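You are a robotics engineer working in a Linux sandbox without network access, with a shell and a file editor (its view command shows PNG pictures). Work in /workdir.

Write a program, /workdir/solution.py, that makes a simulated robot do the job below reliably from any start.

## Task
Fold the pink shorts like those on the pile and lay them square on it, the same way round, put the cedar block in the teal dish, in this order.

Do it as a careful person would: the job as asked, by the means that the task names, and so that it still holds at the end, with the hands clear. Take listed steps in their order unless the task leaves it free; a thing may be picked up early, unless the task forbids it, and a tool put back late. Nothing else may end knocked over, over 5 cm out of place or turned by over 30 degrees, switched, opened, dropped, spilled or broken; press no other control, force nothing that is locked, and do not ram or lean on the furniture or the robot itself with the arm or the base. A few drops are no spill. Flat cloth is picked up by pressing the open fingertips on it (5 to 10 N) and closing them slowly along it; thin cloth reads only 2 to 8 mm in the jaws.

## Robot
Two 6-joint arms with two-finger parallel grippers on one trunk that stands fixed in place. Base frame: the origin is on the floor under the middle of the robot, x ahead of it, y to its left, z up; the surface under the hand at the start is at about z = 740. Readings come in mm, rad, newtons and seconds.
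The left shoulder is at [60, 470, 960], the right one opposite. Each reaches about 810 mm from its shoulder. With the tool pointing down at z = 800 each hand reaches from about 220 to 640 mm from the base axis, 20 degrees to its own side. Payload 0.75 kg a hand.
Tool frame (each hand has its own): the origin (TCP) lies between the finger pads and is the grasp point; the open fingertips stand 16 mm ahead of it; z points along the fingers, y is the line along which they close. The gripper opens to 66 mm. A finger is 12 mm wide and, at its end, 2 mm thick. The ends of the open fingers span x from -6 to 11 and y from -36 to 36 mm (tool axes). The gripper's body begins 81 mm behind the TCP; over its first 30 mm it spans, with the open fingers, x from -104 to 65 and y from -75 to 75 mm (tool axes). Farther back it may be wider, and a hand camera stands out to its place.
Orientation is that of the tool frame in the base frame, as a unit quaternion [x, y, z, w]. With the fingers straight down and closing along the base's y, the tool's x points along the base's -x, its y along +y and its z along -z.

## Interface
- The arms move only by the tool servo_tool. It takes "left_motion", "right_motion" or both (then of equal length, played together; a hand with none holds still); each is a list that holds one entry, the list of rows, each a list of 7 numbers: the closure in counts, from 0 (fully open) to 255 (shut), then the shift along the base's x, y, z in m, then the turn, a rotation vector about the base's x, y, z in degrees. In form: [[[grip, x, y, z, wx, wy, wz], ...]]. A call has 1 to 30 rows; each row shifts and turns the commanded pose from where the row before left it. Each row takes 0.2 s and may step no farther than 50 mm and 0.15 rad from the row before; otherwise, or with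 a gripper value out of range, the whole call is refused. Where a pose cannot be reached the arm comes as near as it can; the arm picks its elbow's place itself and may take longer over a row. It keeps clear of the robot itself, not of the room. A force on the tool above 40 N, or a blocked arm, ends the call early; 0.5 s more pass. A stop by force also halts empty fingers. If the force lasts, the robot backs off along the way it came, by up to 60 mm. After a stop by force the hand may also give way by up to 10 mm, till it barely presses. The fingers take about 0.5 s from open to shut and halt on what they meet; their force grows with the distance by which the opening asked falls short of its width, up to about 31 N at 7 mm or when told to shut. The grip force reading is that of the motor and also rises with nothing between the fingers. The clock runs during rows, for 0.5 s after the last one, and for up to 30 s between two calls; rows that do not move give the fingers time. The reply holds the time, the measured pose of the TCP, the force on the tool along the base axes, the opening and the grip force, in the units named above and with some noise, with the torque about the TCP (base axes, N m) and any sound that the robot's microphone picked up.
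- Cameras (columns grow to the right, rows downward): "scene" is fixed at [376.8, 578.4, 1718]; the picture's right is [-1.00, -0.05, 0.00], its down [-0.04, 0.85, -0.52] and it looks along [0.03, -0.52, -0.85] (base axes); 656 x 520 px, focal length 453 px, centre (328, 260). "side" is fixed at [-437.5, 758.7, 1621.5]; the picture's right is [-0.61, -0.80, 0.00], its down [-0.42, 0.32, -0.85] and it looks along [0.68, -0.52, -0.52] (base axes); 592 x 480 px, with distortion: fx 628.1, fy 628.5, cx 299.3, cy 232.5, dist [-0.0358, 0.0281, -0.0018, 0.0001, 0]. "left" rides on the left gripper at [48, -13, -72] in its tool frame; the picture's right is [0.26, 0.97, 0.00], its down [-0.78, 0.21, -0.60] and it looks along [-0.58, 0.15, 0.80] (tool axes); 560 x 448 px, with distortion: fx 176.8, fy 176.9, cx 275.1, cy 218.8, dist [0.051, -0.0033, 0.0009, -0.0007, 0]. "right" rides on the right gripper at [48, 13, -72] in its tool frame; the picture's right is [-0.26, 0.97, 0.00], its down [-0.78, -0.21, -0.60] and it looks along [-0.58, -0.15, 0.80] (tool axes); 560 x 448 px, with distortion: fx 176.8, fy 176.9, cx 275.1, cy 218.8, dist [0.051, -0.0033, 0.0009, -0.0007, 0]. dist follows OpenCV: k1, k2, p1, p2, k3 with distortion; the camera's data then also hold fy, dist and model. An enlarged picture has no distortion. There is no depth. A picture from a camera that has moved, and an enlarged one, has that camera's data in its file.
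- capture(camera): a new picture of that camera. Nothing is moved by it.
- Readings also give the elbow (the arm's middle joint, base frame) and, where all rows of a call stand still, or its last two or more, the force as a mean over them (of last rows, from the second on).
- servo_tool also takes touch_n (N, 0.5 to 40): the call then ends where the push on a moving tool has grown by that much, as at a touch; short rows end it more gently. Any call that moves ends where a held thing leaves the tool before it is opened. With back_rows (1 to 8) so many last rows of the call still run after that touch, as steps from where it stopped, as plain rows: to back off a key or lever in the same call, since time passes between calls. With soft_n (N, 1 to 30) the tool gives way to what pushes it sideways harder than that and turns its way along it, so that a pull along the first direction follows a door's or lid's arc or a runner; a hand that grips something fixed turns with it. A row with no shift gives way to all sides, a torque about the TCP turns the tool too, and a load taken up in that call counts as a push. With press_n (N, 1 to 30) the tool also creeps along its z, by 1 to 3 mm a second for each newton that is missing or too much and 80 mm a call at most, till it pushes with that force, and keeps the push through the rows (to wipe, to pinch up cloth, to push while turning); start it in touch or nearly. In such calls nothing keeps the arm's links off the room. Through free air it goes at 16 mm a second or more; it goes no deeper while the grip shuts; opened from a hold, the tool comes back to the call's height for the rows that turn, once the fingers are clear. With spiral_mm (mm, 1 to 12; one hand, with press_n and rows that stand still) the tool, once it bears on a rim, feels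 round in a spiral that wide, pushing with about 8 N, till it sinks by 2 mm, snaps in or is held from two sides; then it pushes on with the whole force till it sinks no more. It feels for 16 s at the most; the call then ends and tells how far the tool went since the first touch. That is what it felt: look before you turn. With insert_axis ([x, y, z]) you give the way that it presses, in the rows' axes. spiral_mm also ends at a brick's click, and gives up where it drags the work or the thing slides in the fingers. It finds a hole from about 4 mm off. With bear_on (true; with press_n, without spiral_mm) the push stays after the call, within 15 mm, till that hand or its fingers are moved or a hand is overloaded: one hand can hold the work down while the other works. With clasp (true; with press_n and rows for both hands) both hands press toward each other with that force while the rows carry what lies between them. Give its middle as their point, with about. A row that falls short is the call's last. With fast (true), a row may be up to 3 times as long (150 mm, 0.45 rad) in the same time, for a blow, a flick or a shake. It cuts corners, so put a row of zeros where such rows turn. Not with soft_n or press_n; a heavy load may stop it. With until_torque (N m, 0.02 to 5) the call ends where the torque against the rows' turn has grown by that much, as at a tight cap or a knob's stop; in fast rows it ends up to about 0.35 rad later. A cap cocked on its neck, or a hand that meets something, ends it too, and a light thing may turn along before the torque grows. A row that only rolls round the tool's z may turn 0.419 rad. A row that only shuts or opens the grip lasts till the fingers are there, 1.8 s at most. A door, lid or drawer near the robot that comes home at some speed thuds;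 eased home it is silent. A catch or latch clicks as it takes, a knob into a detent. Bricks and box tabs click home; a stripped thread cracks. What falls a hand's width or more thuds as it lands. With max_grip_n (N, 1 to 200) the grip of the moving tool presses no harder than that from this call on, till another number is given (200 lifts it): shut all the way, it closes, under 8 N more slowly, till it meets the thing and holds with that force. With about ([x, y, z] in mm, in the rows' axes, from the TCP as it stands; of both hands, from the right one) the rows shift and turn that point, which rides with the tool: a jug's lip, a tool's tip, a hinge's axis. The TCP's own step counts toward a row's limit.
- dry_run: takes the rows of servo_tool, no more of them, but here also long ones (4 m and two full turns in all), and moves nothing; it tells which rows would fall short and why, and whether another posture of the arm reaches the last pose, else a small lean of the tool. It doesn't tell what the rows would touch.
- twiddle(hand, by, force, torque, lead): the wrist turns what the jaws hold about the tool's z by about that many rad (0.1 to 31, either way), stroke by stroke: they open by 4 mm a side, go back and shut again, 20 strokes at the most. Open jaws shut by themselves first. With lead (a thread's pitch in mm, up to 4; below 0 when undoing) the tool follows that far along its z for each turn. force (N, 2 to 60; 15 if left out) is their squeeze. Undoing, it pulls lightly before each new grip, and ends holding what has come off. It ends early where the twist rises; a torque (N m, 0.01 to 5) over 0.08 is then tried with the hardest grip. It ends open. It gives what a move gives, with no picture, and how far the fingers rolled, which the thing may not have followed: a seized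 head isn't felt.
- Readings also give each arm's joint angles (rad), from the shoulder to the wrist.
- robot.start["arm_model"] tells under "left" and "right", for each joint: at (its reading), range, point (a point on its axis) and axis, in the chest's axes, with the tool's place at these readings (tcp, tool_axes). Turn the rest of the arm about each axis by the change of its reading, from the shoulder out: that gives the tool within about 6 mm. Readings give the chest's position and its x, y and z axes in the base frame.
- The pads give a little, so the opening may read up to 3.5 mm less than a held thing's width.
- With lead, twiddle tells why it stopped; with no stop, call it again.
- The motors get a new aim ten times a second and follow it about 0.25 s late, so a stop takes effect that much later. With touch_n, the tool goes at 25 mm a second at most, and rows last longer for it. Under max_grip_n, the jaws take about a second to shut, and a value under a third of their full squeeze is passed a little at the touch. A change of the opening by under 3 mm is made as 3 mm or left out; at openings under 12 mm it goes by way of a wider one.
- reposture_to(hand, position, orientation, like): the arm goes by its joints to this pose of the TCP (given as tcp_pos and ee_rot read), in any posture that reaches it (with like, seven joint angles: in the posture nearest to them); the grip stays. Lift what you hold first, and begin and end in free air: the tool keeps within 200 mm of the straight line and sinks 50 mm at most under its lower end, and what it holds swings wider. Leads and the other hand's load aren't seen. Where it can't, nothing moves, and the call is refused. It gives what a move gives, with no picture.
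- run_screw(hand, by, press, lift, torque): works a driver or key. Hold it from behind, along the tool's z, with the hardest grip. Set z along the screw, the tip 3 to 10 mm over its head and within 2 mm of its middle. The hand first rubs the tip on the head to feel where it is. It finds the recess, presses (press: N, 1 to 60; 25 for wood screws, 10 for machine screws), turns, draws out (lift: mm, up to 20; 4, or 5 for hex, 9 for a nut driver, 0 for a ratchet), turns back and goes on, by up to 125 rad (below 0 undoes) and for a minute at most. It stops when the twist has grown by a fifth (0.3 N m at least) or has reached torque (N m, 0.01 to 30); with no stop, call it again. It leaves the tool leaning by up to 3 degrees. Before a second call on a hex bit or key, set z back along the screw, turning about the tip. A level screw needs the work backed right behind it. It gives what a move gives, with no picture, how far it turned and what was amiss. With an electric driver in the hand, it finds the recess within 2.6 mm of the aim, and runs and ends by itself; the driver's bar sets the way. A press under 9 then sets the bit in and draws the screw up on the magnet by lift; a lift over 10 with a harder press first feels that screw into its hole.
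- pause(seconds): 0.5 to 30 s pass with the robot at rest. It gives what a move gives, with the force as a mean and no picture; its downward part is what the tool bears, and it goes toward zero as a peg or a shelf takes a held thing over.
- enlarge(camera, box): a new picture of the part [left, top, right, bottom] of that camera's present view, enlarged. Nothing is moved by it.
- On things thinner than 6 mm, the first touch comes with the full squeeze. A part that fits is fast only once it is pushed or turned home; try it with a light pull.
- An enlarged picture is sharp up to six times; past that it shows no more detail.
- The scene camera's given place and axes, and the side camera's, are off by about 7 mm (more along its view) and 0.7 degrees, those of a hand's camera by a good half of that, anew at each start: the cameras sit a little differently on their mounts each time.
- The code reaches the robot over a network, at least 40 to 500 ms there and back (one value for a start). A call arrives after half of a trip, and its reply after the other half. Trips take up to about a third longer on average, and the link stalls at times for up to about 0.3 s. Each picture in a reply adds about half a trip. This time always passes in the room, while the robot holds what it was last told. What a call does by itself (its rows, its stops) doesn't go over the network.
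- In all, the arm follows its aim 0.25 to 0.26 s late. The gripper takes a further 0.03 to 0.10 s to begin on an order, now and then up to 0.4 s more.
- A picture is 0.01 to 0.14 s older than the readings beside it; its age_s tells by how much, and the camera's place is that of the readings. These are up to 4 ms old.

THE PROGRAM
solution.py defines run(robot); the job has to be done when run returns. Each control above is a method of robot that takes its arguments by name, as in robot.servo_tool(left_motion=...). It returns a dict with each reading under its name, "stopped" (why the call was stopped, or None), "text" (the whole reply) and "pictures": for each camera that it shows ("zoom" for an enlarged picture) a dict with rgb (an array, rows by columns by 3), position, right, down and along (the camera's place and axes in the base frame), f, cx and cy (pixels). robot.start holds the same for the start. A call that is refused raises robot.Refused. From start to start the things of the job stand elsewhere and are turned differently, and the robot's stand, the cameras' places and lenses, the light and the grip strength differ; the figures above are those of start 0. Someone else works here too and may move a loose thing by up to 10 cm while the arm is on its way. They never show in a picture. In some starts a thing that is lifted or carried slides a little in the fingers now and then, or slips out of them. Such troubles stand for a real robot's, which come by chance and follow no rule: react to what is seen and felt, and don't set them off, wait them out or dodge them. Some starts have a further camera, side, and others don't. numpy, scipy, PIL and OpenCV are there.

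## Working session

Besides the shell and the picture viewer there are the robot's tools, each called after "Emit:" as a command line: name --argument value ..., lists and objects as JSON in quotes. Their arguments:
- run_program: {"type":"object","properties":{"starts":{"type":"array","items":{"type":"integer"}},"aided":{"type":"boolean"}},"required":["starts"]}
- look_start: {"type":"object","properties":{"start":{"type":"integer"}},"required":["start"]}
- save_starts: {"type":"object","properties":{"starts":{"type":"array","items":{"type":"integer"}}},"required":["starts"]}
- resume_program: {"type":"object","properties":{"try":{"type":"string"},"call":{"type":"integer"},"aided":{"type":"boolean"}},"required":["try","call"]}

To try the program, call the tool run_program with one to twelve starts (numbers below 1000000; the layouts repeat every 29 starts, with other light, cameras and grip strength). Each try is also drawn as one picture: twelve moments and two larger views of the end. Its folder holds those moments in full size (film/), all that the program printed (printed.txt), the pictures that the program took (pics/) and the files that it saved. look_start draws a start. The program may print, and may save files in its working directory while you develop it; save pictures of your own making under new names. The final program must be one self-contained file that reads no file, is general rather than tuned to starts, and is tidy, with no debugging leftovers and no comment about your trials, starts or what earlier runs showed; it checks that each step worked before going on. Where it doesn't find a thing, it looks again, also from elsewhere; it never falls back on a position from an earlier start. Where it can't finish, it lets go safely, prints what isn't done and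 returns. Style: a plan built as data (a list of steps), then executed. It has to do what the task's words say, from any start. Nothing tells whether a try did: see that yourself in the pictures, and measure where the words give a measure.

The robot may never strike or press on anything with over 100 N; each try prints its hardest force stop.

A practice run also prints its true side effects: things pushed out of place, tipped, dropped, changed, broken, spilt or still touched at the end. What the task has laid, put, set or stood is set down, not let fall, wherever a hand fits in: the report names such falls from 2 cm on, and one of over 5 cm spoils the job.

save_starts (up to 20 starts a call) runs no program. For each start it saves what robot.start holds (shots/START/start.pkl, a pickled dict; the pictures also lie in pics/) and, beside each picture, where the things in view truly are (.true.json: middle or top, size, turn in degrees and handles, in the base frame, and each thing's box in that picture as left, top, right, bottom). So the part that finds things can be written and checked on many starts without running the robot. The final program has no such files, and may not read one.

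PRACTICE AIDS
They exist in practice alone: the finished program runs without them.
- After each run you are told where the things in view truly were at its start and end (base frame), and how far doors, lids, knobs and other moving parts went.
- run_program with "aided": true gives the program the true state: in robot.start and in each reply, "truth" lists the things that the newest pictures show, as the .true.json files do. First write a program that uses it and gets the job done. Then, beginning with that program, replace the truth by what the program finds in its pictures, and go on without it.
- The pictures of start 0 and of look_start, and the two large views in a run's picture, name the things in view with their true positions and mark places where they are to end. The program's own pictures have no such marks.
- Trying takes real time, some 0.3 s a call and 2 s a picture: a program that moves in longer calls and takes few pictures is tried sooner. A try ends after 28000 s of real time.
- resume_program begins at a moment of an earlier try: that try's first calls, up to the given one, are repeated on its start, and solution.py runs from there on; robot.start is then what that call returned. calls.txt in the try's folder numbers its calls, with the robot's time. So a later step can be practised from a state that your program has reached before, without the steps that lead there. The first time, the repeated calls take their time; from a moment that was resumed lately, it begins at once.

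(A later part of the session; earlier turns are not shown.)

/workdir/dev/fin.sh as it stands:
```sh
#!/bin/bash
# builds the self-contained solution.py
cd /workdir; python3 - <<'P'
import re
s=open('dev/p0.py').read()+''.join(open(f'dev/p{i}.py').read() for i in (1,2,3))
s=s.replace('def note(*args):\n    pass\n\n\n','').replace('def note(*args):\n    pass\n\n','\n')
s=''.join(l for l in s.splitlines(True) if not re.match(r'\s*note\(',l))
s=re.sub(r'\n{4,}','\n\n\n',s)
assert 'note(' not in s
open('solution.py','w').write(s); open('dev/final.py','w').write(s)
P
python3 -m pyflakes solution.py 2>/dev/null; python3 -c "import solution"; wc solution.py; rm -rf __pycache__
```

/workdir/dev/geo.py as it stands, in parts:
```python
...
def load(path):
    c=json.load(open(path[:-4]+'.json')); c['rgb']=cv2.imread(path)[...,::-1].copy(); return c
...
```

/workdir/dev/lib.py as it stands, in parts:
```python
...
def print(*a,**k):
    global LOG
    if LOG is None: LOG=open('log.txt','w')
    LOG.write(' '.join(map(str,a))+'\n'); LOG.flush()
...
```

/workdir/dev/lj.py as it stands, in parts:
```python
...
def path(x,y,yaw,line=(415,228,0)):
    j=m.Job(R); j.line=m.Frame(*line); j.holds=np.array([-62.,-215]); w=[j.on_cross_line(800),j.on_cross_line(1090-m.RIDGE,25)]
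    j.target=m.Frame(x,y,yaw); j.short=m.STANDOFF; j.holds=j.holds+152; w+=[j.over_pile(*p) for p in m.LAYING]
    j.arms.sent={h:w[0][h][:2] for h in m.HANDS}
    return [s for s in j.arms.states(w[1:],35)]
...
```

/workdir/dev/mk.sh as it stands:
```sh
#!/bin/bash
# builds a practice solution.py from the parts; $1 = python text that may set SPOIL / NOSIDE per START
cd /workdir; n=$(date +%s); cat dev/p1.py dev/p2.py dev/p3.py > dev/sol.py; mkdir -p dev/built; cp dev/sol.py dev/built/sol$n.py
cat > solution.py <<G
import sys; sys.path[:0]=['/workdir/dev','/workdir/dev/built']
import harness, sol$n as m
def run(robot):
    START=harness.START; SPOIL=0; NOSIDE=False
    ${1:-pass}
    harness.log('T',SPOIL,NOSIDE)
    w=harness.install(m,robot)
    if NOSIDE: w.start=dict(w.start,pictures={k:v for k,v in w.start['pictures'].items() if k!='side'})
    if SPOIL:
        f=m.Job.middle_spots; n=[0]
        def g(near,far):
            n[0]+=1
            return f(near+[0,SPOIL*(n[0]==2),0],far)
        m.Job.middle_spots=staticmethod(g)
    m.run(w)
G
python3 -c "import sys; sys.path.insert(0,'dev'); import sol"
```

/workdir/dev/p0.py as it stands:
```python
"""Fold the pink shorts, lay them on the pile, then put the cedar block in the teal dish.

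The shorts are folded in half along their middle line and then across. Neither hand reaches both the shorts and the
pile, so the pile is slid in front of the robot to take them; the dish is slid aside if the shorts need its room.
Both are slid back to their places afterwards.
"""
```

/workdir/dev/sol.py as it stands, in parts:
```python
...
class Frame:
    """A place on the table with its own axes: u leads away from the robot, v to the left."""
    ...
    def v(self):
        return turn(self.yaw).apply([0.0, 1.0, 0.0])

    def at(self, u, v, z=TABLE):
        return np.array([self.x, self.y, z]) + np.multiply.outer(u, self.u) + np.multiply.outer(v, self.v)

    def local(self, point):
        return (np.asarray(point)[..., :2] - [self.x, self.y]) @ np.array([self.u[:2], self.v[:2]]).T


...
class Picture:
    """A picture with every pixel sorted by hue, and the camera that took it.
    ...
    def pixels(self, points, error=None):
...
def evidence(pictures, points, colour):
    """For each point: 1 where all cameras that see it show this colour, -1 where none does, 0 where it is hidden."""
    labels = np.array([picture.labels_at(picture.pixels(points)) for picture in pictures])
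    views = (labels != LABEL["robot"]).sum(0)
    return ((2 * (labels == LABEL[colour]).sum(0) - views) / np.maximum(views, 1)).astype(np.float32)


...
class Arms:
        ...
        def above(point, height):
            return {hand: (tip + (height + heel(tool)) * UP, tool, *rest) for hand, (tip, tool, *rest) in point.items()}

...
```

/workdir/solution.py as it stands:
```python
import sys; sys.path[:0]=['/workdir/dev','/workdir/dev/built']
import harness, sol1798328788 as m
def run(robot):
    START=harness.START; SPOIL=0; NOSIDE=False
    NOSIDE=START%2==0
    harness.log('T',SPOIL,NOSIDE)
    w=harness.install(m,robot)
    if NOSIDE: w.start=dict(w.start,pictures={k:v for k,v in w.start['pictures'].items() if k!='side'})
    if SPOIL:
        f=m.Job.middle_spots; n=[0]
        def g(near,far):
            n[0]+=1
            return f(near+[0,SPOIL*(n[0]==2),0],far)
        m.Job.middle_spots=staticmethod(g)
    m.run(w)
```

```bash
cd /workdir && bash dev/fin.sh && awk '{ if (length($0)>m) m=length($0) } END {print m}' solution.py && cp solution.py dev/final_041.py
```

```text
 1198  7948 64454 solution.py
137
```

Emit:
run_program --starts '[261,262,263,264,265,266,267,268,269,270,271,272]'

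```text
start 261: the program ran to its end; ended at 325 s after 194 calls; force stops 0; side effects: none; picture: runs/041_start261/film.png
truly, at the start (base frame, mm): pink shorts middle [426.0, 90.0, 743.0], its own corners (two of the hem, then the upper outer ends) [[188.0, -227.0, 746.0], [188.0, 407.0, 746.0], [668.0, 289.0, 746.0], [667.0, -105.0, 750.0]], the middle of its top edge [668.0, 90.0, 743.0], 100% lying open; cedar block middle [622.0, -364.0, 751.0], turned 84.0 degrees; teal dish top [558.0, 427.0, 744.0], turned -95.0 degrees; folded blue shorts middle [311.0, -415.0, 764.0], turned -91.0 degrees; folded yellow shorts middle [317.0, -420.0, 748.0], turned -94.0 degrees; teal dish middle [558.0, 427.0, 751.0], turned -95.0 degrees
truly, at the end (base frame, mm): pink shorts middle [326.0, -394.0, 781.0], its own corners (two of the hem, then the upper outer ends) [[402.0, -553.0, 769.0], [412.0, -554.0, 784.0], [450.0, -457.0, 773.0], [461.0, -473.0, 792.0]], the middle of its top edge [482.0, -278.0, 787.0], 30% lying open; cedar block middle [559.0, 429.0, 755.0], turned 176.0 degrees; teal dish top [558.0, 427.0, 744.0], turned -95.0 degrees; folded blue shorts middle [335.0, -413.0, 764.0], turned -91.0 degrees; folded yellow shorts middle [344.0, -412.0, 748.0], turned -94.0 degrees; teal dish middle [558.0, 427.0, 751.0], turned -95.0 degrees

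start 262: the program ran to its end; ended at 328 s after 245 calls; force stops 0; side effects: none; picture: runs/041_start262/film.png
truly, at the start (base frame, mm): pink shorts middle [426.0, -10.0, 743.0], its own corners (two of the hem, then the upper outer ends) [[188.0, -327.0, 746.0], [188.0, 307.0, 746.0], [668.0, 189.0, 746.0], [667.0, -205.0, 750.0]], the middle of its top edge [668.0, -10.0, 743.0], 100% lying open; cedar block middle [546.0, -484.0, 751.0], turned 44.0 degrees; teal dish top [602.0, 303.0, 744.0], turned -94.0 degrees; folded blue shorts middle [329.0, -504.0, 764.0], turned -86.0 degrees; folded yellow shorts middle [336.0, -509.0, 748.0], turned -88.0 degrees; teal dish middle [602.0, 303.0, 751.0], turned -94.0 degrees
truly, at the end (base frame, mm): pink shorts middle [351.0, -497.0, 781.0], its own corners (two of the hem, then the upper outer ends) [[404.0, -667.0, 772.0], [443.0, -657.0, 762.0], [477.0, -578.0, 771.0], [496.0, -533.0, 789.0]], the middle of its top edge [495.0, -382.0, 774.0], 31% lying open; cedar block middle [606.0, 304.0, 755.0], turned 162.0 degrees; teal dish top [608.0, 312.0, 744.0], turned -93.0 degrees; folded blue shorts middle [365.0, -506.0, 764.0], turned -88.0 degrees; folded yellow shorts middle [375.0, -504.0, 748.0], turned -91.0 degrees; teal dish middle [608.0, 312.0, 751.0], turned -93.0 degrees

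start 263: the program ran to its end; ended at 276 s after 189 calls; force stops 0; side effects: none; picture: runs/041_start263/film.png
truly, at the start (base frame, mm): pink shorts middle [426.0, -10.0, 743.0], its own corners (two of the hem, then the upper outer ends) [[188.0, -327.0, 746.0], [188.0, 307.0, 746.0], [668.0, 189.0, 746.0], [667.0, -205.0, 750.0]], the middle of its top edge [668.0, -10.0, 743.0], 100% lying open; cedar block middle [604.0, -350.0, 751.0], turned -61.0 degrees; teal dish top [456.0, 394.0, 744.0], turned -90.0 degrees; teal dish middle [456.0, 394.0, 751.0], turned -90.0 degrees
truly, at the end (base frame, mm): pink shorts middle [328.0, -493.0, 781.0], its own corners (two of the hem, then the upper outer ends) [[390.0, -659.0, 771.0], [405.0, -666.0, 788.0], [464.0, -558.0, 774.0], [476.0, -538.0, 789.0]], the middle of its top edge [475.0, -364.0, 775.0], 30% lying open; cedar block middle [457.0, 390.0, 755.0], turned 168.0 degrees; teal dish top [456.0, 394.0, 744.0], turned -90.0 degrees; folded blue shorts middle [340.0, -504.0, 764.0], turned -87.0 degrees; folded yellow shorts middle [349.0, -502.0, 748.0], turned -90.0 degrees; teal dish middle [456.0, 394.0, 751.0], turned -90.0 degrees

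start 264: the program ran to its end; ended at 245 s after 188 calls; force stops 0; side effects: none; picture: runs/041_start264/film.png
truly, at the start (base frame, mm): pink shorts middle [426.0, 90.0, 743.0], its own corners (two of the hem, then the upper outer ends) [[188.0, -227.0, 746.0], [188.0, 407.0, 746.0], [668.0, 289.0, 746.0], [667.0, -105.0, 750.0]], the middle of its top edge [668.0, 90.0, 743.0], 100% lying open; cedar block middle [638.0, -433.0, 751.0], turned -116.0 degrees; teal dish top [612.0, 424.0, 744.0], turned -82.0 degrees; folded blue shorts middle [359.0, -423.0, 764.0], turned -89.0 degrees; folded yellow shorts middle [365.0, -428.0, 748.0], turned -92.0 degrees; teal dish middle [612.0, 424.0, 751.0], turned -82.0 degrees
truly, at the end (base frame, mm): pink shorts middle [351.0, -393.0, 782.0], its own corners (two of the hem, then the upper outer ends) [[411.0, -549.0, 773.0], [434.0, -559.0, 778.0], [501.0, -445.0, 771.0], [493.0, -442.0, 802.0]], the middle of its top edge [496.0, -253.0, 782.0], 31% lying open; cedar block middle [610.0, 421.0, 755.0], turned -6.0 degrees; teal dish top [612.0, 424.0, 744.0], turned -82.0 degrees; folded blue shorts middle [361.0, -414.0, 764.0], turned -89.0 degrees; folded yellow shorts middle [370.0, -411.0, 748.0], turned -92.0 degrees; teal dish middle [612.0, 424.0, 751.0], turned -82.0 degrees

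start 265: the program ran to its end; ended at 316 s after 195 calls; force stops 0; side effects: none; picture: runs/041_start265/film.png
truly, at the start (base frame, mm): pink shorts middle [476.0, 90.0, 743.0], its own corners (two of the hem, then the upper outer ends) [[238.0, -227.0, 746.0], [238.0, 407.0, 746.0], [718.0, 289.0, 746.0], [717.0, -105.0, 750.0]], the middle of its top edge [718.0, 90.0, 743.0], 100% lying open; cedar block middle [651.0, -271.0, 751.0], turned -57.0 degrees; teal dish top [627.0, 440.0, 744.0], turned -99.0 degrees; folded blue shorts middle [407.0, -418.0, 764.0], turned -89.0 degrees; folded yellow shorts middle [414.0, -424.0, 748.0], turned -91.0 degrees
truly, at the end (base frame, mm): pink shorts middle [399.0, -397.0, 782.0], its own corners (two of the hem, then the upper outer ends) [[455.0, -569.0, 765.0], [478.0, -569.0, 767.0], [529.0, -442.0, 773.0], [542.0, -435.0, 802.0]], the middle of its top edge [529.0, -248.0, 777.0], 30% lying open; cedar block middle [628.0, 437.0, 755.0], turned 177.0 degrees; teal dish top [627.0, 440.0, 744.0], turned -99.0 degrees; folded blue shorts middle [405.0, -408.0, 764.0], turned -88.0 degrees; folded yellow shorts middle [414.0, -408.0, 748.0], turned -90.0 degrees; teal dish middle [627.0, 440.0, 751.0], turned -99.0 degrees

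start 266: the program ran to its end; ended at 271 s after 197 calls; force stops 3, the hardest at 40 N; side effects: none; picture: runs/041_start266/film.png
truly, at the start (base frame, mm): pink shorts middle [426.0, 90.0, 743.0], its own corners (two of the hem, then the upper outer ends) [[188.0, -227.0, 746.0], [188.0, 407.0, 746.0], [668.0, 289.0, 746.0], [667.0, -105.0, 750.0]], the middle of its top edge [668.0, 90.0, 743.0], 100% lying open; cedar block middle [659.0, -393.0, 751.0], turned -101.0 degrees; teal dish top [521.0, 498.0, 744.0], turned -113.0 degrees; folded blue shorts middle [310.0, -417.0, 764.0], turned -89.0 degrees; folded yellow shorts middle [317.0, -423.0, 748.0], turned -92.0 degrees
truly, at the end (base frame, mm): pink shorts middle [313.0, -392.0, 782.0], its own corners (two of the hem, then the upper outer ends) [[388.0, -532.0, 773.0], [395.0, -567.0, 774.0], [478.0, -416.0, 778.0], [463.0, -429.0, 793.0]], the middle of its top edge [442.0, -234.0, 787.0], 31% lying open; cedar block middle [515.0, 499.0, 755.0], turned 1.0 degrees; teal dish top [521.0, 498.0, 744.0], turned -113.0 degrees; folded blue shorts middle [332.0, -410.0, 764.0], turned -85.0 degrees; folded yellow shorts middle [339.0, -403.0, 748.0], turned -87.0 degrees; teal dish middle [521.0, 498.0, 751.0], turned -113.0 degrees

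start 267: the program ran to its end; ended at 319 s after 210 calls; force stops 0; side effects: none; picture: runs/041_start267/film.png
truly, at the start (base frame, mm): pink shorts middle [476.0, 40.0, 743.0], its own corners (two of the hem, then the upper outer ends) [[238.0, -277.0, 746.0], [238.0, 357.0, 746.0], [718.0, 239.0, 746.0], [717.0, -155.0, 750.0]], the middle of its top edge [718.0, 40.0, 743.0], 100% lying open; cedar block middle [620.0, -338.0, 751.0], turned -118.0 degrees; teal dish top [611.0, 401.0, 744.0], turned -87.0 degrees; teal dish middle [611.0, 401.0, 751.0], turned -87.0 degrees; folded blue shorts middle [372.0, -458.0, 764.0], turned -83.0 degrees; folded yellow shorts middle [379.0, -463.0, 748.0], turned -85.0 degrees
truly, at the end (base frame, mm): pink shorts middle [360.0, -432.0, 783.0], its own corners (two of the hem, then the upper outer ends) [[419.0, -597.0, 773.0], [430.0, -594.0, 794.0], [509.0, -459.0, 772.0], [507.0, -476.0, 791.0]], the middle of its top edge [495.0, -280.0, 789.0], 30% lying open; cedar block middle [617.0, 403.0, 755.0], turned -9.0 degrees; teal dish top [611.0, 401.0, 744.0], turned -87.0 degrees; folded blue shorts middle [367.0, -446.0, 764.0], turned -83.0 degrees; folded yellow shorts middle [380.0, -443.0, 748.0], turned -85.0 degrees; teal dish middle [611.0, 401.0, 751.0], turned -87.0 degrees

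start 268: the program ran to its end; ended at 227 s after 179 calls; force stops 0; side effects: none; picture: runs/041_start268/film.png
truly, at the start (base frame, mm): pink shorts middle [476.0, 40.0, 743.0], its own corners (two of the hem, then the upper outer ends) [[238.0, -277.0, 746.0], [238.0, 357.0, 746.0], [718.0, 239.0, 746.0], [717.0, -155.0, 750.0]], the middle of its top edge [718.0, 40.0, 743.0], 100% lying open; cedar block middle [646.0, -395.0, 751.0], turned -134.0 degrees; teal dish top [451.0, 439.0, 744.0], turned -82.0 degrees; teal dish middle [451.0, 439.0, 751.0], turned -82.0 degrees; folded blue shorts middle [367.0, -443.0, 764.0], turned -84.0 degrees; folded yellow shorts middle [373.0, -448.0, 748.0], turned -87.0 degrees
truly, at the end (base frame, mm): pink shorts middle [365.0, -421.0, 782.0], its own corners (two of the hem, then the upper outer ends) [[438.0, -581.0, 773.0], [431.0, -600.0, 782.0], [521.0, -461.0, 774.0], [496.0, -462.0, 807.0]], the middle of its top edge [499.0, -275.0, 792.0], 31% lying open; cedar block middle [452.0, 439.0, 755.0], turned -5.0 degrees; teal dish top [451.0, 439.0, 744.0], turned -82.0 degrees; folded blue shorts middle [377.0, -436.0, 764.0], turned -87.0 degrees; folded yellow shorts middle [385.0, -435.0, 748.0], turned -89.0 degrees; teal dish middle [451.0, 439.0, 751.0], turned -82.0 degrees

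start 269: the program ran to its end; ended at 326 s after 204 calls; force stops 0; side effects: cedar block was let fall 4 cm into its place; picture: runs/041_start269/film.png
truly, at the start (base frame, mm): pink shorts middle [426.0, -10.0, 743.0], its own corners (two of the hem, then the upper outer ends) [[188.0, -327.0, 746.0], [188.0, 307.0, 746.0], [668.0, 189.0, 746.0], [667.0, -205.0, 750.0]], the middle of its top edge [668.0, -10.0, 743.0], 100% lying open; cedar block middle [614.0, -477.0, 751.0], turned 45.0 degrees; teal dish top [555.0, 341.0, 744.0], turned -103.0 degrees; folded blue shorts middle [333.0, -503.0, 764.0], turned -94.0 degrees; folded yellow shorts middle [339.0, -509.0, 748.0], turned -97.0 degrees; teal dish middle [555.0, 341.0, 751.0], turned -103.0 degrees
truly, at the end (base frame, mm): pink shorts middle [336.0, -472.0, 781.0], its own corners (two of the hem, then the upper outer ends) [[380.0, -648.0, 770.0], [406.0, -648.0, 785.0], [472.0, -537.0, 771.0], [475.0, -523.0, 798.0]], the middle of its top edge [484.0, -341.0, 777.0], 30% lying open; cedar block middle [545.0, 343.0, 755.0], turned 163.0 degrees; teal dish top [555.0, 341.0, 744.0], turned -103.0 degrees; folded blue shorts middle [339.0, -494.0, 764.0], turned -98.0 degrees; folded yellow shorts middle [348.0, -493.0, 748.0], turned -100.0 degrees; teal dish middle [555.0, 341.0, 751.0], turned -103.0 degrees
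The folded shorts seem to lie up to 16 mm off the pile's edges.
Could not put the block in the dish: the block cannot be brought to its place.
Not done: put the block in the dish.

start 270: the program ran to its end; ended at 267 s after 185 calls; force stops 0; side effects: none; picture: runs/041_start270/film.png
truly, at the start (base frame, mm): pink shorts middle [426.0, -10.0, 743.0], its own corners (two of the hem, then the upper outer ends) [[188.0, -327.0, 746.0], [188.0, 307.0, 746.0], [668.0, 189.0, 746.0], [667.0, -205.0, 750.0]], the middle of its top edge [668.0, -10.0, 743.0], 100% lying open; cedar block middle [594.0, -419.0, 751.0], turned 57.0 degrees; teal dish top [430.0, 363.0, 744.0], turned -94.0 degrees; teal dish middle [430.0, 363.0, 751.0], turned -94.0 degrees
truly, at the end (base frame, mm): pink shorts middle [342.0, -473.0, 783.0], its own corners (two of the hem, then the upper outer ends) [[432.0, -616.0, 758.0], [461.0, -609.0, 747.0], [476.0, -512.0, 773.0], [474.0, -507.0, 797.0]], the middle of its top edge [450.0, -326.0, 780.0], 30% lying open; cedar block middle [430.0, 357.0, 755.0], turned 165.0 degrees; teal dish top [430.0, 363.0, 744.0], turned -94.0 degrees; folded blue shorts middle [337.0, -492.0, 764.0], turned -83.0 degrees; folded yellow shorts middle [345.0, -489.0, 748.0], turned -86.0 degrees; teal dish middle [430.0, 363.0, 751.0], turned -94.0 degrees

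start 271: the program ran to its end; ended at 318 s after 198 calls; force stops 0; side effects: none; picture: runs/041_start271/film.png
truly, at the start (base frame, mm): pink shorts middle [476.0, -60.0, 743.0], its own corners (two of the hem, then the upper outer ends) [[238.0, -377.0, 746.0], [238.0, 257.0, 746.0], [718.0, 139.0, 746.0], [717.0, -255.0, 750.0]], the middle of its top edge [718.0, -60.0, 743.0], 100% lying open; cedar block middle [615.0, -551.0, 751.0], turned 141.0 degrees; teal dish top [531.0, 336.0, 744.0], turned -76.0 degrees; folded blue shorts middle [410.0, -549.0, 764.0], turned -85.0 degrees; folded yellow shorts middle [417.0, -554.0, 748.0], turned -88.0 degrees
truly, at the end (base frame, mm): pink shorts middle [414.0, -535.0, 781.0], its own corners (two of the hem, then the upper outer ends) [[503.0, -687.0, 763.0], [523.0, -689.0, 776.0], [550.0, -585.0, 772.0], [554.0, -565.0, 797.0]], the middle of its top edge [538.0, -389.0, 783.0], 30% lying open; cedar block middle [533.0, 335.0, 755.0], turned -15.0 degrees; teal dish top [531.0, 336.0, 744.0], turned -76.0 degrees; folded blue shorts middle [419.0, -550.0, 764.0], turned -83.0 degrees; folded yellow shorts middle [430.0, -549.0, 748.0], turned -86.0 degrees; teal dish middle [531.0, 336.0, 751.0], turned -76.0 degrees

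start 272: the program ran to its end; ended at 233 s after 175 calls; force stops 0; side effects: none; picture: runs/041_start272/film.png
truly, at the start (base frame, mm): pink shorts middle [426.0, 40.0, 743.0], its own corners (two of the hem, then the upper outer ends) [[188.0, -277.0, 746.0], [188.0, 357.0, 746.0], [668.0, 239.0, 746.0], [667.0, -155.0, 750.0]], the middle of its top edge [668.0, 40.0, 743.0], 100% lying open; cedar block middle [639.0, -344.0, 751.0], turned -55.0 degrees; teal dish top [526.0, 395.0, 744.0], turned -76.0 degrees; folded blue shorts middle [400.0, -472.0, 764.0], turned -91.0 degrees; folded yellow shorts middle [406.0, -477.0, 748.0], turned -93.0 degrees
truly, at the end (base frame, mm): pink shorts middle [390.0, -458.0, 781.0], its own corners (two of the hem, then the upper outer ends) [[461.0, -620.0, 773.0], [456.0, -638.0, 780.0], [533.0, -516.0, 773.0], [531.0, -504.0, 794.0]], the middle of its top edge [537.0, -320.0, 778.0], 31% lying open; cedar block middle [528.0, 389.0, 755.0], turned 171.0 degrees; teal dish top [526.0, 395.0, 744.0], turned -76.0 degrees; folded blue shorts middle [403.0, -473.0, 764.0], turned -90.0 degrees; folded yellow shorts middle [410.0, -473.0, 748.0], turned -92.0 degrees; teal dish middle [526.0, 395.0, 751.0], turned -76.0 degrees
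```

```bash
cd /workdir; ls runs/041_start269 runs/041_start269/film; ls runs/041_start269/pics | tail -30; tail -30 runs/041_start269/calls.txt | cut -c1-260; cat dev/mv.py
```

```text
runs/041_start269:
calls.txt
film
film.png
pics
printed.txt
solution.py

runs/041_start269/film:
00_0s.png
01_20s.png
02_51s.png
03_74s.png
04_98s.png
05_123s.png
06_157s.png
07_176s.png
08_227s.png
09_264s.png
10_307s.png
11_326s.png
184_left.json
184_left.png
185_scene.json
185_scene.png
186_side.json
186_side.png
189_left.json
189_left.png
190_scene.json
190_scene.png
191_side.json
191_side.png
200_left.json
200_left.png
201_scene.json
201_scene.png
202_side.json
202_side.png
205_left.json
205_left.png
206_scene.json
206_scene.png
207_side.json
207_side.png
213_left.json
213_left.png
214_scene.json
214_scene.png
215_side.json
215_side.png
175 283.2 s servo_tool
176 286.5 s servo_tool
177 286.8 s capture
178 287.4 s capture
179 288.2 s capture
180 290.9 s servo_tool
181 294.2 s servo_tool
182 294.5 s capture
183 295.2 s capture
184 295.9 s capture
185 298.7 s servo_tool
186 300.2 s servo_tool
187 302.1 s servo_tool
188 303.3 s servo_tool
189 306.1 s servo_tool
190 306.4 s capture
191 307.1 s capture
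192 307.9 s capture
193 310.7 s servo_tool
194 311.7 s servo_tool
195 312.8 s servo_tool
196 314.1 s servo_tool
197 315.1 s servo_tool
198 316.4 s servo_tool
199 317.5 s servo_tool
200 318.6 s servo_tool
201 321.3 s reposture_to
202 323.6 s servo_tool
203 324.7 s servo_tool
204 325.8 s servo_tool
import sys,glob,cv2,json,numpy as np
sys.path.insert(0,'/workdir/dev')
from geo import *
import sol
# usage: mv.py view cols width run tags [starts]   view: scene/side/left/right (raw), top (scene from above), htop (right cam from above), ltop
view,cols,W,run,tags=sys.argv[1],int(sys.argv[2]),int(sys.argv[3]),sys.argv[4],sys.argv[5].split(','); ims=[]
ds=sorted(glob.glob(f'/workdir/runs/{run}_start*'),key=lambda f:int(f.split('start')[1]))
cam={'top':'scene','half':'scene','pack':'right','spack':'scene','ltop':'left','rtop':'right'}.get(view,view)
for d in ds:
    s=d.split('start')[1]
    if len(sys.argv)>6 and s not in sys.argv[6:]: continue
    L=open(d+'/log.txt').read().split('\n'); st=json.load(open(d+'/state.json')); caps=[int(l.split()[0]) for l in open(d+'/calls.txt') if 'capture' in l or 'enlarge' in l]; al=[f for f in sorted(glob.glob(f'{d}/pics/*.png')) if '/000_' not in f]; fs=[(n,f) for n,f in zip(caps,al) if f.endswith(cam+'.png')]
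    for tag in tags:
        n=int(tag) if tag.isdigit() else next((int(l.split()[2]) for l in L[::-1] if l.startswith(f' SNAP {tag} ')),None)
        if n is None: continue
        f=[f for k,f in fs if k<=n][-1]; p=load(f); im=p['rgb']; P=sol.Picture(cam,p,st['errors'][cam],np.array(p['position'])+100.2*np.array(p['along'])-12.7*np.array(p['down']) if cam in sol.HANDS else None)
        def rect(F,u,v,z,s):
            U,V=np.meshgrid(np.arange(*u,-s),np.arange(*v,-s),indexing='ij'); uv=P.pixels(F.at(U,V,z)).astype(np.float32)
            return cv2.remap(p['rgb'],uv[...,0],uv[...,1],cv2.INTER_CUBIC)
        if view in('top','ltop','rtop'): im=grid(rect(sol.Frame(0,0,0),(800,120),(480,-560),746,1.5),(120,800),(-560,480),1.5)
        elif view=='half': im=grid(rect(sol.Frame(0,0,0),(740,140),(300,-180),748,1),(140,740),(-180,300),1)
        elif view in('pack','spack'):
            t=[l for l in L if l.startswith(f' RESULT {tag} ')][-1].split(); im=rect(sol.Frame(*json.loads(t[-2]),float(t[-1])),(200,-200),(220,-220),783,.8); cv2.rectangle(im,(77,76),(473,424),(0,255,0),1)
        elif cam in('scene','side'):
            uv=project(p,np.array([[x,y,z] for x in(170,720) for y in(-480,330) for z in(740,950)]))
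            lo=np.maximum(np.nanmin(uv,0),0).astype(int); hi=np.minimum(np.nanmax(uv,0),im.shape[1::-1]).astype(int); im=im[lo[1]:hi[1],lo[0]:hi[0]]
        H=int(W*(0.8 if view in('scene','side','left','right') else im.shape[0]/im.shape[1])); k=min(W/im.shape[1],H/im.shape[0])
        im=cv2.resize(im,None,fx=k,fy=k,interpolation=cv2.INTER_AREA if k<1 else cv2.INTER_CUBIC); o=np.zeros((H,W,3),np.uint8); o[:im.shape[0],:im.shape[1]]=im[:H,:W]
        cv2.putText(o,f'{s} {tag}',(4,H-6),0,0.55,(0,255,0),2); ims.append(o)
while len(ims)%cols: ims.append(ims[0]*0)
cv2.imwrite('/workdir/dev/v.png',np.vstack([np.hstack(ims[i:i+cols]) for i in range(0,len(ims),cols)])[...,::-1])
```

View /workdir/runs/041_start269/film.png

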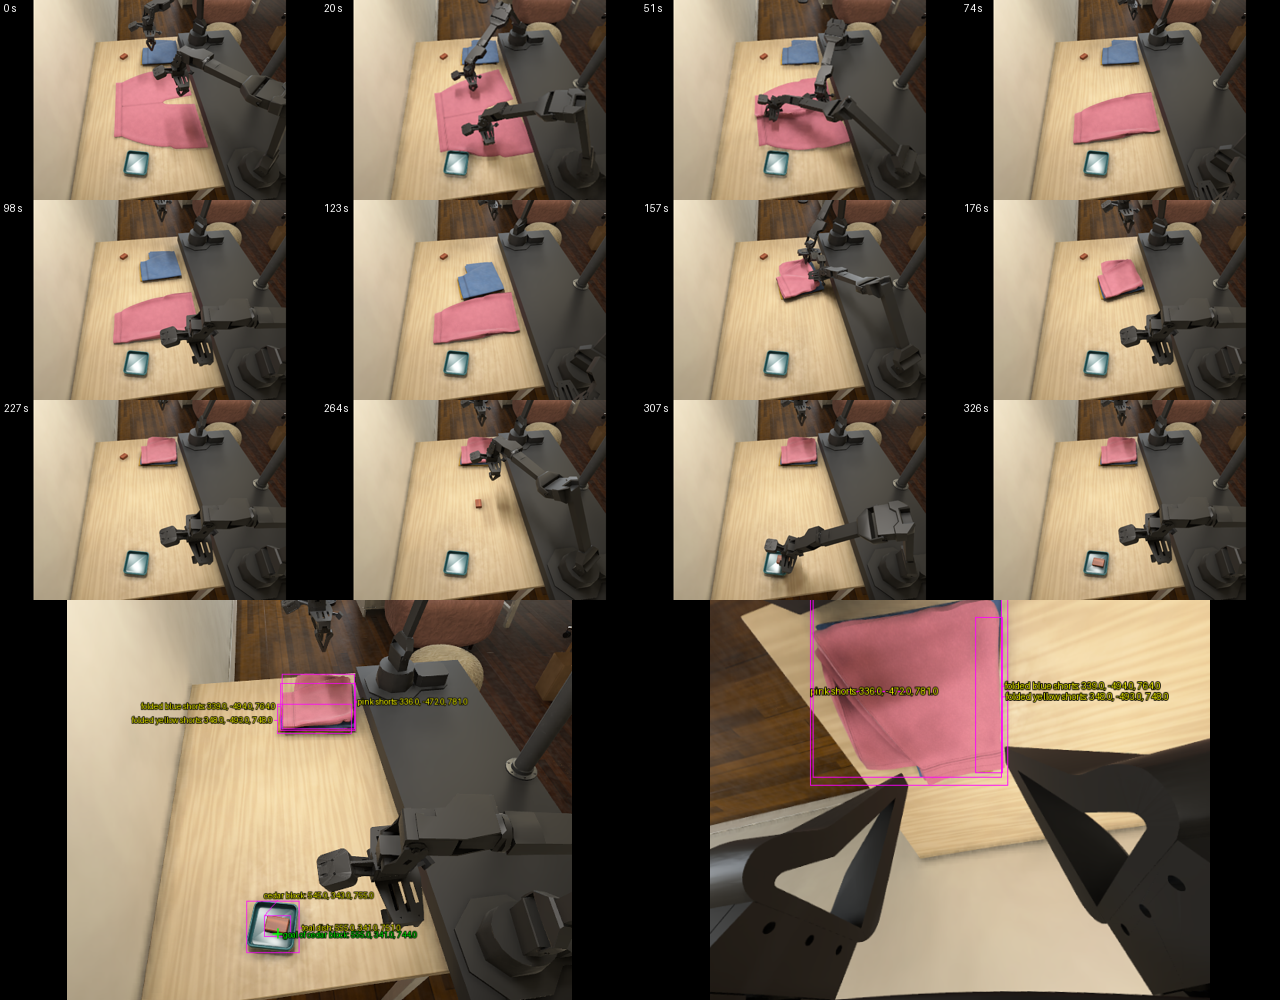

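```bash
cd /workdir && cat > dev/uv.py <<'P'
import sys,glob,cv2,json,numpy as np
sys.path.insert(0,'/workdir/dev')
from geo import *
import sol
# unaided runs: last view of the packet from above. usage: uv.py RUN [W] [starts]
run=sys.argv[1]; W=int(sys.argv[2]) if len(sys.argv)>2 else 400; ims=[]
for d in sorted(glob.glob(f'/workdir/runs/{run}_start*'),key=lambda f:int(f.split('start')[1])):
    s=d.split('start')[1]
    if len(sys.argv)>3 and s not in sys.argv[3:]: continue
    fs=[f for f in sorted(glob.glob(d+'/pics/*_right.png')) if 1150<json.load(open(f[:-3]+'json'))['position'][2]<1200]
    p=load(fs[-1]); P=sol.Picture('right',p,np.zeros(6))
    x,y=np.mgrid[100:700:5,-800:100:5]; pts=np.stack([x,y,x*0+785],-1); e=sol.evidence([P],pts,'pink')>0
    c=pts[e].mean(0) if e.any() else np.array([350,-450,785])
    U,V=np.meshgrid(np.arange(200,-200,-.8),np.arange(220,-220,-.8),indexing='ij'); uv=P.pixels(sol.Frame(c[0],c[1],0).at(U,V,783)).astype(np.float32)
    im=cv2.remap(p['rgb'],uv[...,0],uv[...,1],cv2.INTER_CUBIC); im=cv2.resize(im,(W,int(W*10/11)),interpolation=cv2.INTER_AREA)
    cv2.putText(im,s,(4,im.shape[0]-6),0,0.6,(0,255,0),2); ims.append(im)
cols=min(4,len(ims))
while len(ims)%cols: ims.append(ims[0]*0)
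cv2.imwrite('/workdir/dev/v.png',np.vstack([np.hstack(ims[i:i+cols]) for i in range(0,len(ims),cols)])[...,::-1])
P
cat > dev/uc.py <<'P'
import sys,numpy as np
sys.path.insert(0,'/workdir/dev'); import sol
# lines: start | pinkmid xy | 5 corners xyz | blue x y yaw
for l in sys.stdin:
    a=[float(x) for x in l.split()]
    if not a: continue
    F=sol.Frame(a[-3],a[-2],a[-1]+90); P=np.array(a[3:18]).reshape(5,3); q=F.local(P)
    print(int(a[0]),'mid',F.local(np.array(a[1:3])).round(),'far',[int(x) for x in q[2:,0]-139],'hem far',[int(x) for x in q[:2,0]-139],'right',[int(x) for x in -q[:2,1]-158.5],'left',int(q[4,1]-158.5),'z',[int(z) for z in P[:,2]-772])
P
python3 dev/uv.py 041; python3 dev/uc.py <<'E'
261 326 -394 402 -553 769 412 -554 784 450 -457 773 461 -473 792 482 -278 787 335 -413 -91
262 351 -497 404 -667 772 443 -657 762 477 -578 771 496 -533 789 495 -382 774 365 -506 -88
263 328 -493 390 -659 771 405 -666 788 464 -558 774 476 -538 789 475 -364 775 340 -504 -87
264 351 -393 411 -549 773 434 -559 778 501 -445 771 493 -442 802 496 -253 782 361 -414 -89
265 399 -397 455 -569 765 478 -569 767 529 -442 773 542 -435 802 529 -248 777 405 -408 -88
266 313 -392 388 -532 773 395 -567 774 478 -416 778 463 -429 793 442 -234 787 332 -410 -85
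267 360 -432 419 -597 773 430 -594 794 509 -459 772 507 -476 791 495 -280 789 367 -446 -83
268 365 -421 438 -581 773 431 -600 782 521 -461 774 496 -462 807 499 -275 792 377 -436 -87
269 336 -472 380 -648 770 406 -648 785 472 -537 771 475 -523 798 484 -341 777 339 -494 -98
270 342 -473 432 -616 758 461 -609 747 476 -512 773 474 -507 797 450 -326 780 337 -492 -83
271 414 -535 503 -687 763 523 -689 776 550 -585 772 554 -565 797 538 -389 783 419 -550 -83
272 390 -458 461 -620 773 456 -638 780 533 -516 773 531 -504 794 537 -320 778 403 -473 -90
E
```

```text
261 mid [-9. 19.] far [-23, -11, 5] hem far [-69, -59] right [-19, -18] left -20 z [-3, 12, 1, 20, 15]
262 mid [-14.   9.] far [-29, -9, -4] hem far [-105, -66] right [3, -4] left -39 z [0, -10, -1, 17, 2]
263 mid [-11.  12.] far [-17, -4, 3] hem far [-97, -82] right [-1, 6] left -25 z [-1, 16, 2, 17, 3]
264 mid [-10.  21.] far [0, -7, -1] hem far [-91, -68] right [-22, -12] left 0 z [1, 6, -1, 30, 10]
265 mid [-6. 11.] far [-16, -3, -9] hem far [-94, -71] right [4, 4] left -2 z [-7, -5, 1, 30, 5]
266 mid [-17.  20.] far [5, -10, -14] hem far [-93, -89] right [-32, 3] left 7 z [1, 2, 6, 21, 15]
267 mid [-5. 15.] far [0, -3, 8] hem far [-105, -94] right [-2, -3] left -9 z [1, 22, 0, 19, 17]
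268 mid [-11.  16.] far [3, -21, -8] hem far [-85, -93] right [-10, 8] left -4 z [1, 10, 2, 35, 20]
269 mid [-6. 21.] far [-1, 0, -16] hem far [-76, -51] right [-11, -15] left 13 z [-2, 13, -1, 26, 5]
270 mid [ 7. 18.] far [-3, -4, -6] hem far [-59, -30] right [-23, -27] left -7 z [-14, -25, 1, 25, 8]
271 mid [-3. 15.] far [-13, -6, -1] hem far [-72, -52] right [-12, -7] left -13 z [-9, 4, 0, 25, 11]
272 mid [-13.  15.] far [-9, -11, -5] hem far [-81, -86] right [-11, 6] left -5 z [1, 8, 1, 22, 6]
```

View /workdir/dev/v.png

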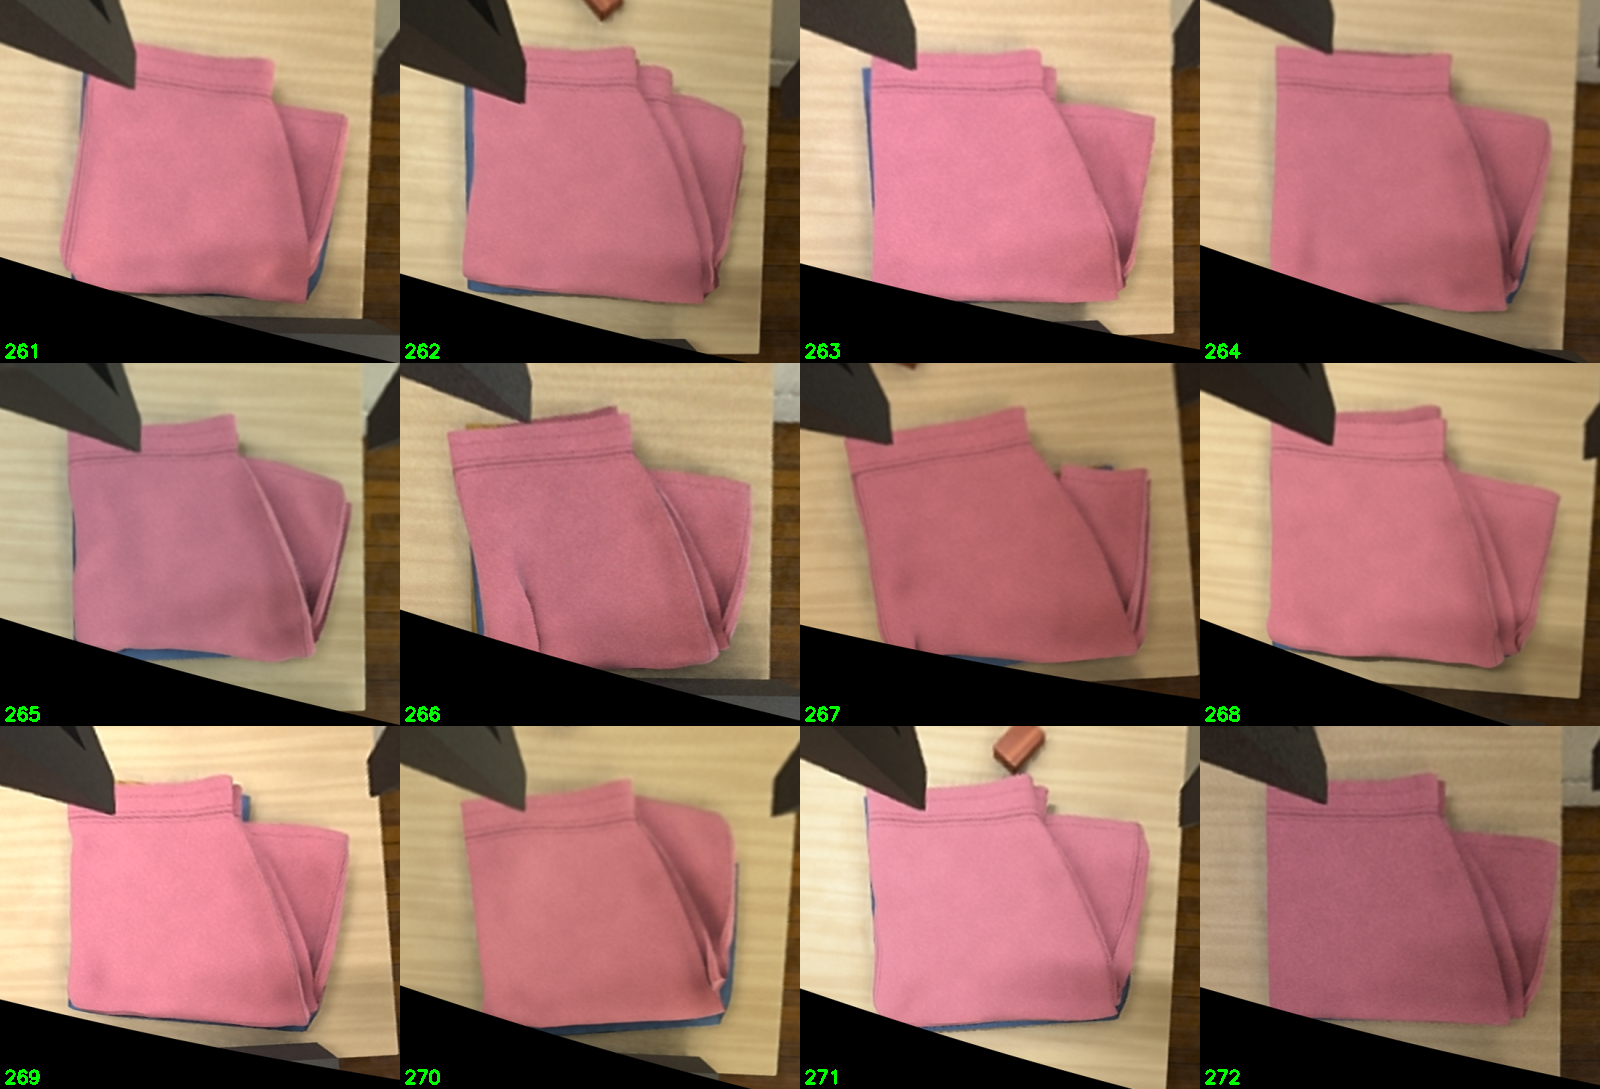

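```bash
cd /workdir && bash dev/mk.sh && cat solution.py | head -8
```

```text
import sys; sys.path[:0]=['/workdir/dev','/workdir/dev/built']
import harness, sol1798333023 as m
def run(robot):
    START=harness.START; SPOIL=0; NOSIDE=False
    pass
    harness.log('T',SPOIL,NOSIDE)
    w=harness.install(m,robot)
    if NOSIDE: w.start=dict(w.start,pictures={k:v for k,v in w.start['pictures'].items() if k!='side'})
```

Emit:
run_program --starts '[269,266,262,270]' --aided true

```text
start 269: the program ran to its end; ended at 292 s after 199 calls; force stops 0; side effects: none; picture: runs/042_start269/film.png
truly, at the start (base frame, mm): pink shorts middle [426.0, -10.0, 743.0], its own corners (two of the hem, then the upper outer ends) [[188.0, -327.0, 746.0], [188.0, 307.0, 746.0], [668.0, 189.0, 746.0], [667.0, -205.0, 750.0]], the middle of its top edge [668.0, -10.0, 743.0], 100% lying open; cedar block middle [614.0, -477.0, 751.0], turned 45.0 degrees; teal dish top [555.0, 341.0, 744.0], turned -103.0 degrees; folded blue shorts middle [333.0, -503.0, 764.0], turned -94.0 degrees; folded yellow shorts middle [339.0, -509.0, 748.0], turned -97.0 degrees; teal dish middle [555.0, 341.0, 751.0], turned -103.0 degrees
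truly, at the end (base frame, mm): pink shorts middle [335.0, -476.0, 782.0], its own corners (two of the hem, then the upper outer ends) [[368.0, -590.0, 774.0], [407.0, -645.0, 773.0], [477.0, -537.0, 773.0], [480.0, -522.0, 794.0]], the middle of its top edge [476.0, -340.0, 777.0], 30% lying open; cedar block middle [552.0, 336.0, 755.0], turned 163.0 degrees; teal dish top [555.0, 341.0, 744.0], turned -103.0 degrees; folded blue shorts middle [346.0, -491.0, 764.0], turned -93.0 degrees; folded yellow shorts middle [358.0, -482.0, 748.0], turned -95.0 degrees; teal dish middle [555.0, 341.0, 751.0], turned -103.0 degrees

start 266: the program ran to its end; ended at 269 s after 214 calls; force stops 3, the hardest at 40 N; side effects: none; picture: runs/042_start266/film.png
truly, at the start (base frame, mm): pink shorts middle [426.0, 90.0, 743.0], its own corners (two of the hem, then the upper outer ends) [[188.0, -227.0, 746.0], [188.0, 407.0, 746.0], [668.0, 289.0, 746.0], [667.0, -105.0, 750.0]], the middle of its top edge [668.0, 90.0, 743.0], 100% lying open; cedar block middle [659.0, -393.0, 751.0], turned -101.0 degrees; teal dish top [521.0, 498.0, 744.0], turned -113.0 degrees; folded blue shorts middle [310.0, -417.0, 764.0], turned -89.0 degrees; folded yellow shorts middle [317.0, -423.0, 748.0], turned -92.0 degrees
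truly, at the end (base frame, mm): pink shorts middle [330.0, -390.0, 782.0], its own corners (two of the hem, then the upper outer ends) [[393.0, -548.0, 773.0], [400.0, -554.0, 794.0], [486.0, -425.0, 773.0], [482.0, -436.0, 796.0]], the middle of its top edge [467.0, -241.0, 784.0], 30% lying open; cedar block middle [516.0, 500.0, 755.0], turned 2.0 degrees; teal dish top [521.0, 498.0, 744.0], turned -113.0 degrees; folded blue shorts middle [345.0, -409.0, 764.0], turned -89.0 degrees; folded yellow shorts middle [352.0, -409.0, 748.0], turned -92.0 degrees; teal dish middle [521.0, 498.0, 751.0], turned -113.0 degrees

start 262: the program ran to its end; ended at 304 s after 249 calls; force stops 0; side effects: none; picture: runs/042_start262/film.png
truly, at the start (base frame, mm): pink shorts middle [426.0, -10.0, 743.0], its own corners (two of the hem, then the upper outer ends) [[188.0, -327.0, 746.0], [188.0, 307.0, 746.0], [668.0, 189.0, 746.0], [667.0, -205.0, 750.0]], the middle of its top edge [668.0, -10.0, 743.0], 100% lying open; cedar block middle [546.0, -484.0, 751.0], turned 44.0 degrees; teal dish top [602.0, 303.0, 744.0], turned -94.0 degrees; folded blue shorts middle [329.0, -504.0, 764.0], turned -86.0 degrees; folded yellow shorts middle [336.0, -509.0, 748.0], turned -88.0 degrees; teal dish middle [602.0, 303.0, 751.0], turned -94.0 degrees
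truly, at the end (base frame, mm): pink shorts middle [353.0, -479.0, 781.0], its own corners (two of the hem, then the upper outer ends) [[409.0, -650.0, 773.0], [438.0, -650.0, 779.0], [490.0, -550.0, 773.0], [498.0, -519.0, 791.0]], the middle of its top edge [497.0, -356.0, 774.0], 31% lying open; cedar block middle [603.0, 302.0, 755.0], turned 162.0 degrees; teal dish top [605.0, 310.0, 744.0], turned -93.0 degrees; folded blue shorts middle [372.0, -502.0, 764.0], turned -90.0 degrees; folded yellow shorts middle [380.0, -500.0, 748.0], turned -92.0 degrees; teal dish middle [605.0, 310.0, 751.0], turned -93.0 degrees

start 270: the program ran to its end; ended at 268 s after 212 calls; force stops 0; side effects: none; picture: runs/042_start270/film.png
truly, at the start (base frame, mm): pink shorts middle [426.0, -10.0, 743.0], its own corners (two of the hem, then the upper outer ends) [[188.0, -327.0, 746.0], [188.0, 307.0, 746.0], [668.0, 189.0, 746.0], [667.0, -205.0, 750.0]], the middle of its top edge [668.0, -10.0, 743.0], 100% lying open; cedar block middle [594.0, -419.0, 751.0], turned 57.0 degrees; teal dish top [430.0, 363.0, 744.0], turned -94.0 degrees; teal dish middle [430.0, 363.0, 751.0], turned -94.0 degrees
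truly, at the end (base frame, mm): pink shorts middle [320.0, -482.0, 784.0], its own corners (two of the hem, then the upper outer ends) [[408.0, -626.0, 758.0], [440.0, -619.0, 753.0], [451.0, -528.0, 773.0], [454.0, -521.0, 796.0]], the middle of its top edge [432.0, -338.0, 776.0], 28% lying open; cedar block middle [430.0, 356.0, 755.0], turned 164.0 degrees; teal dish top [431.0, 363.0, 744.0], turned -94.0 degrees; folded blue shorts middle [318.0, -495.0, 764.0], turned -84.0 degrees; folded yellow shorts middle [345.0, -489.0, 748.0], turned -86.0 degrees; teal dish middle [431.0, 363.0, 751.0], turned -94.0 degrees
```

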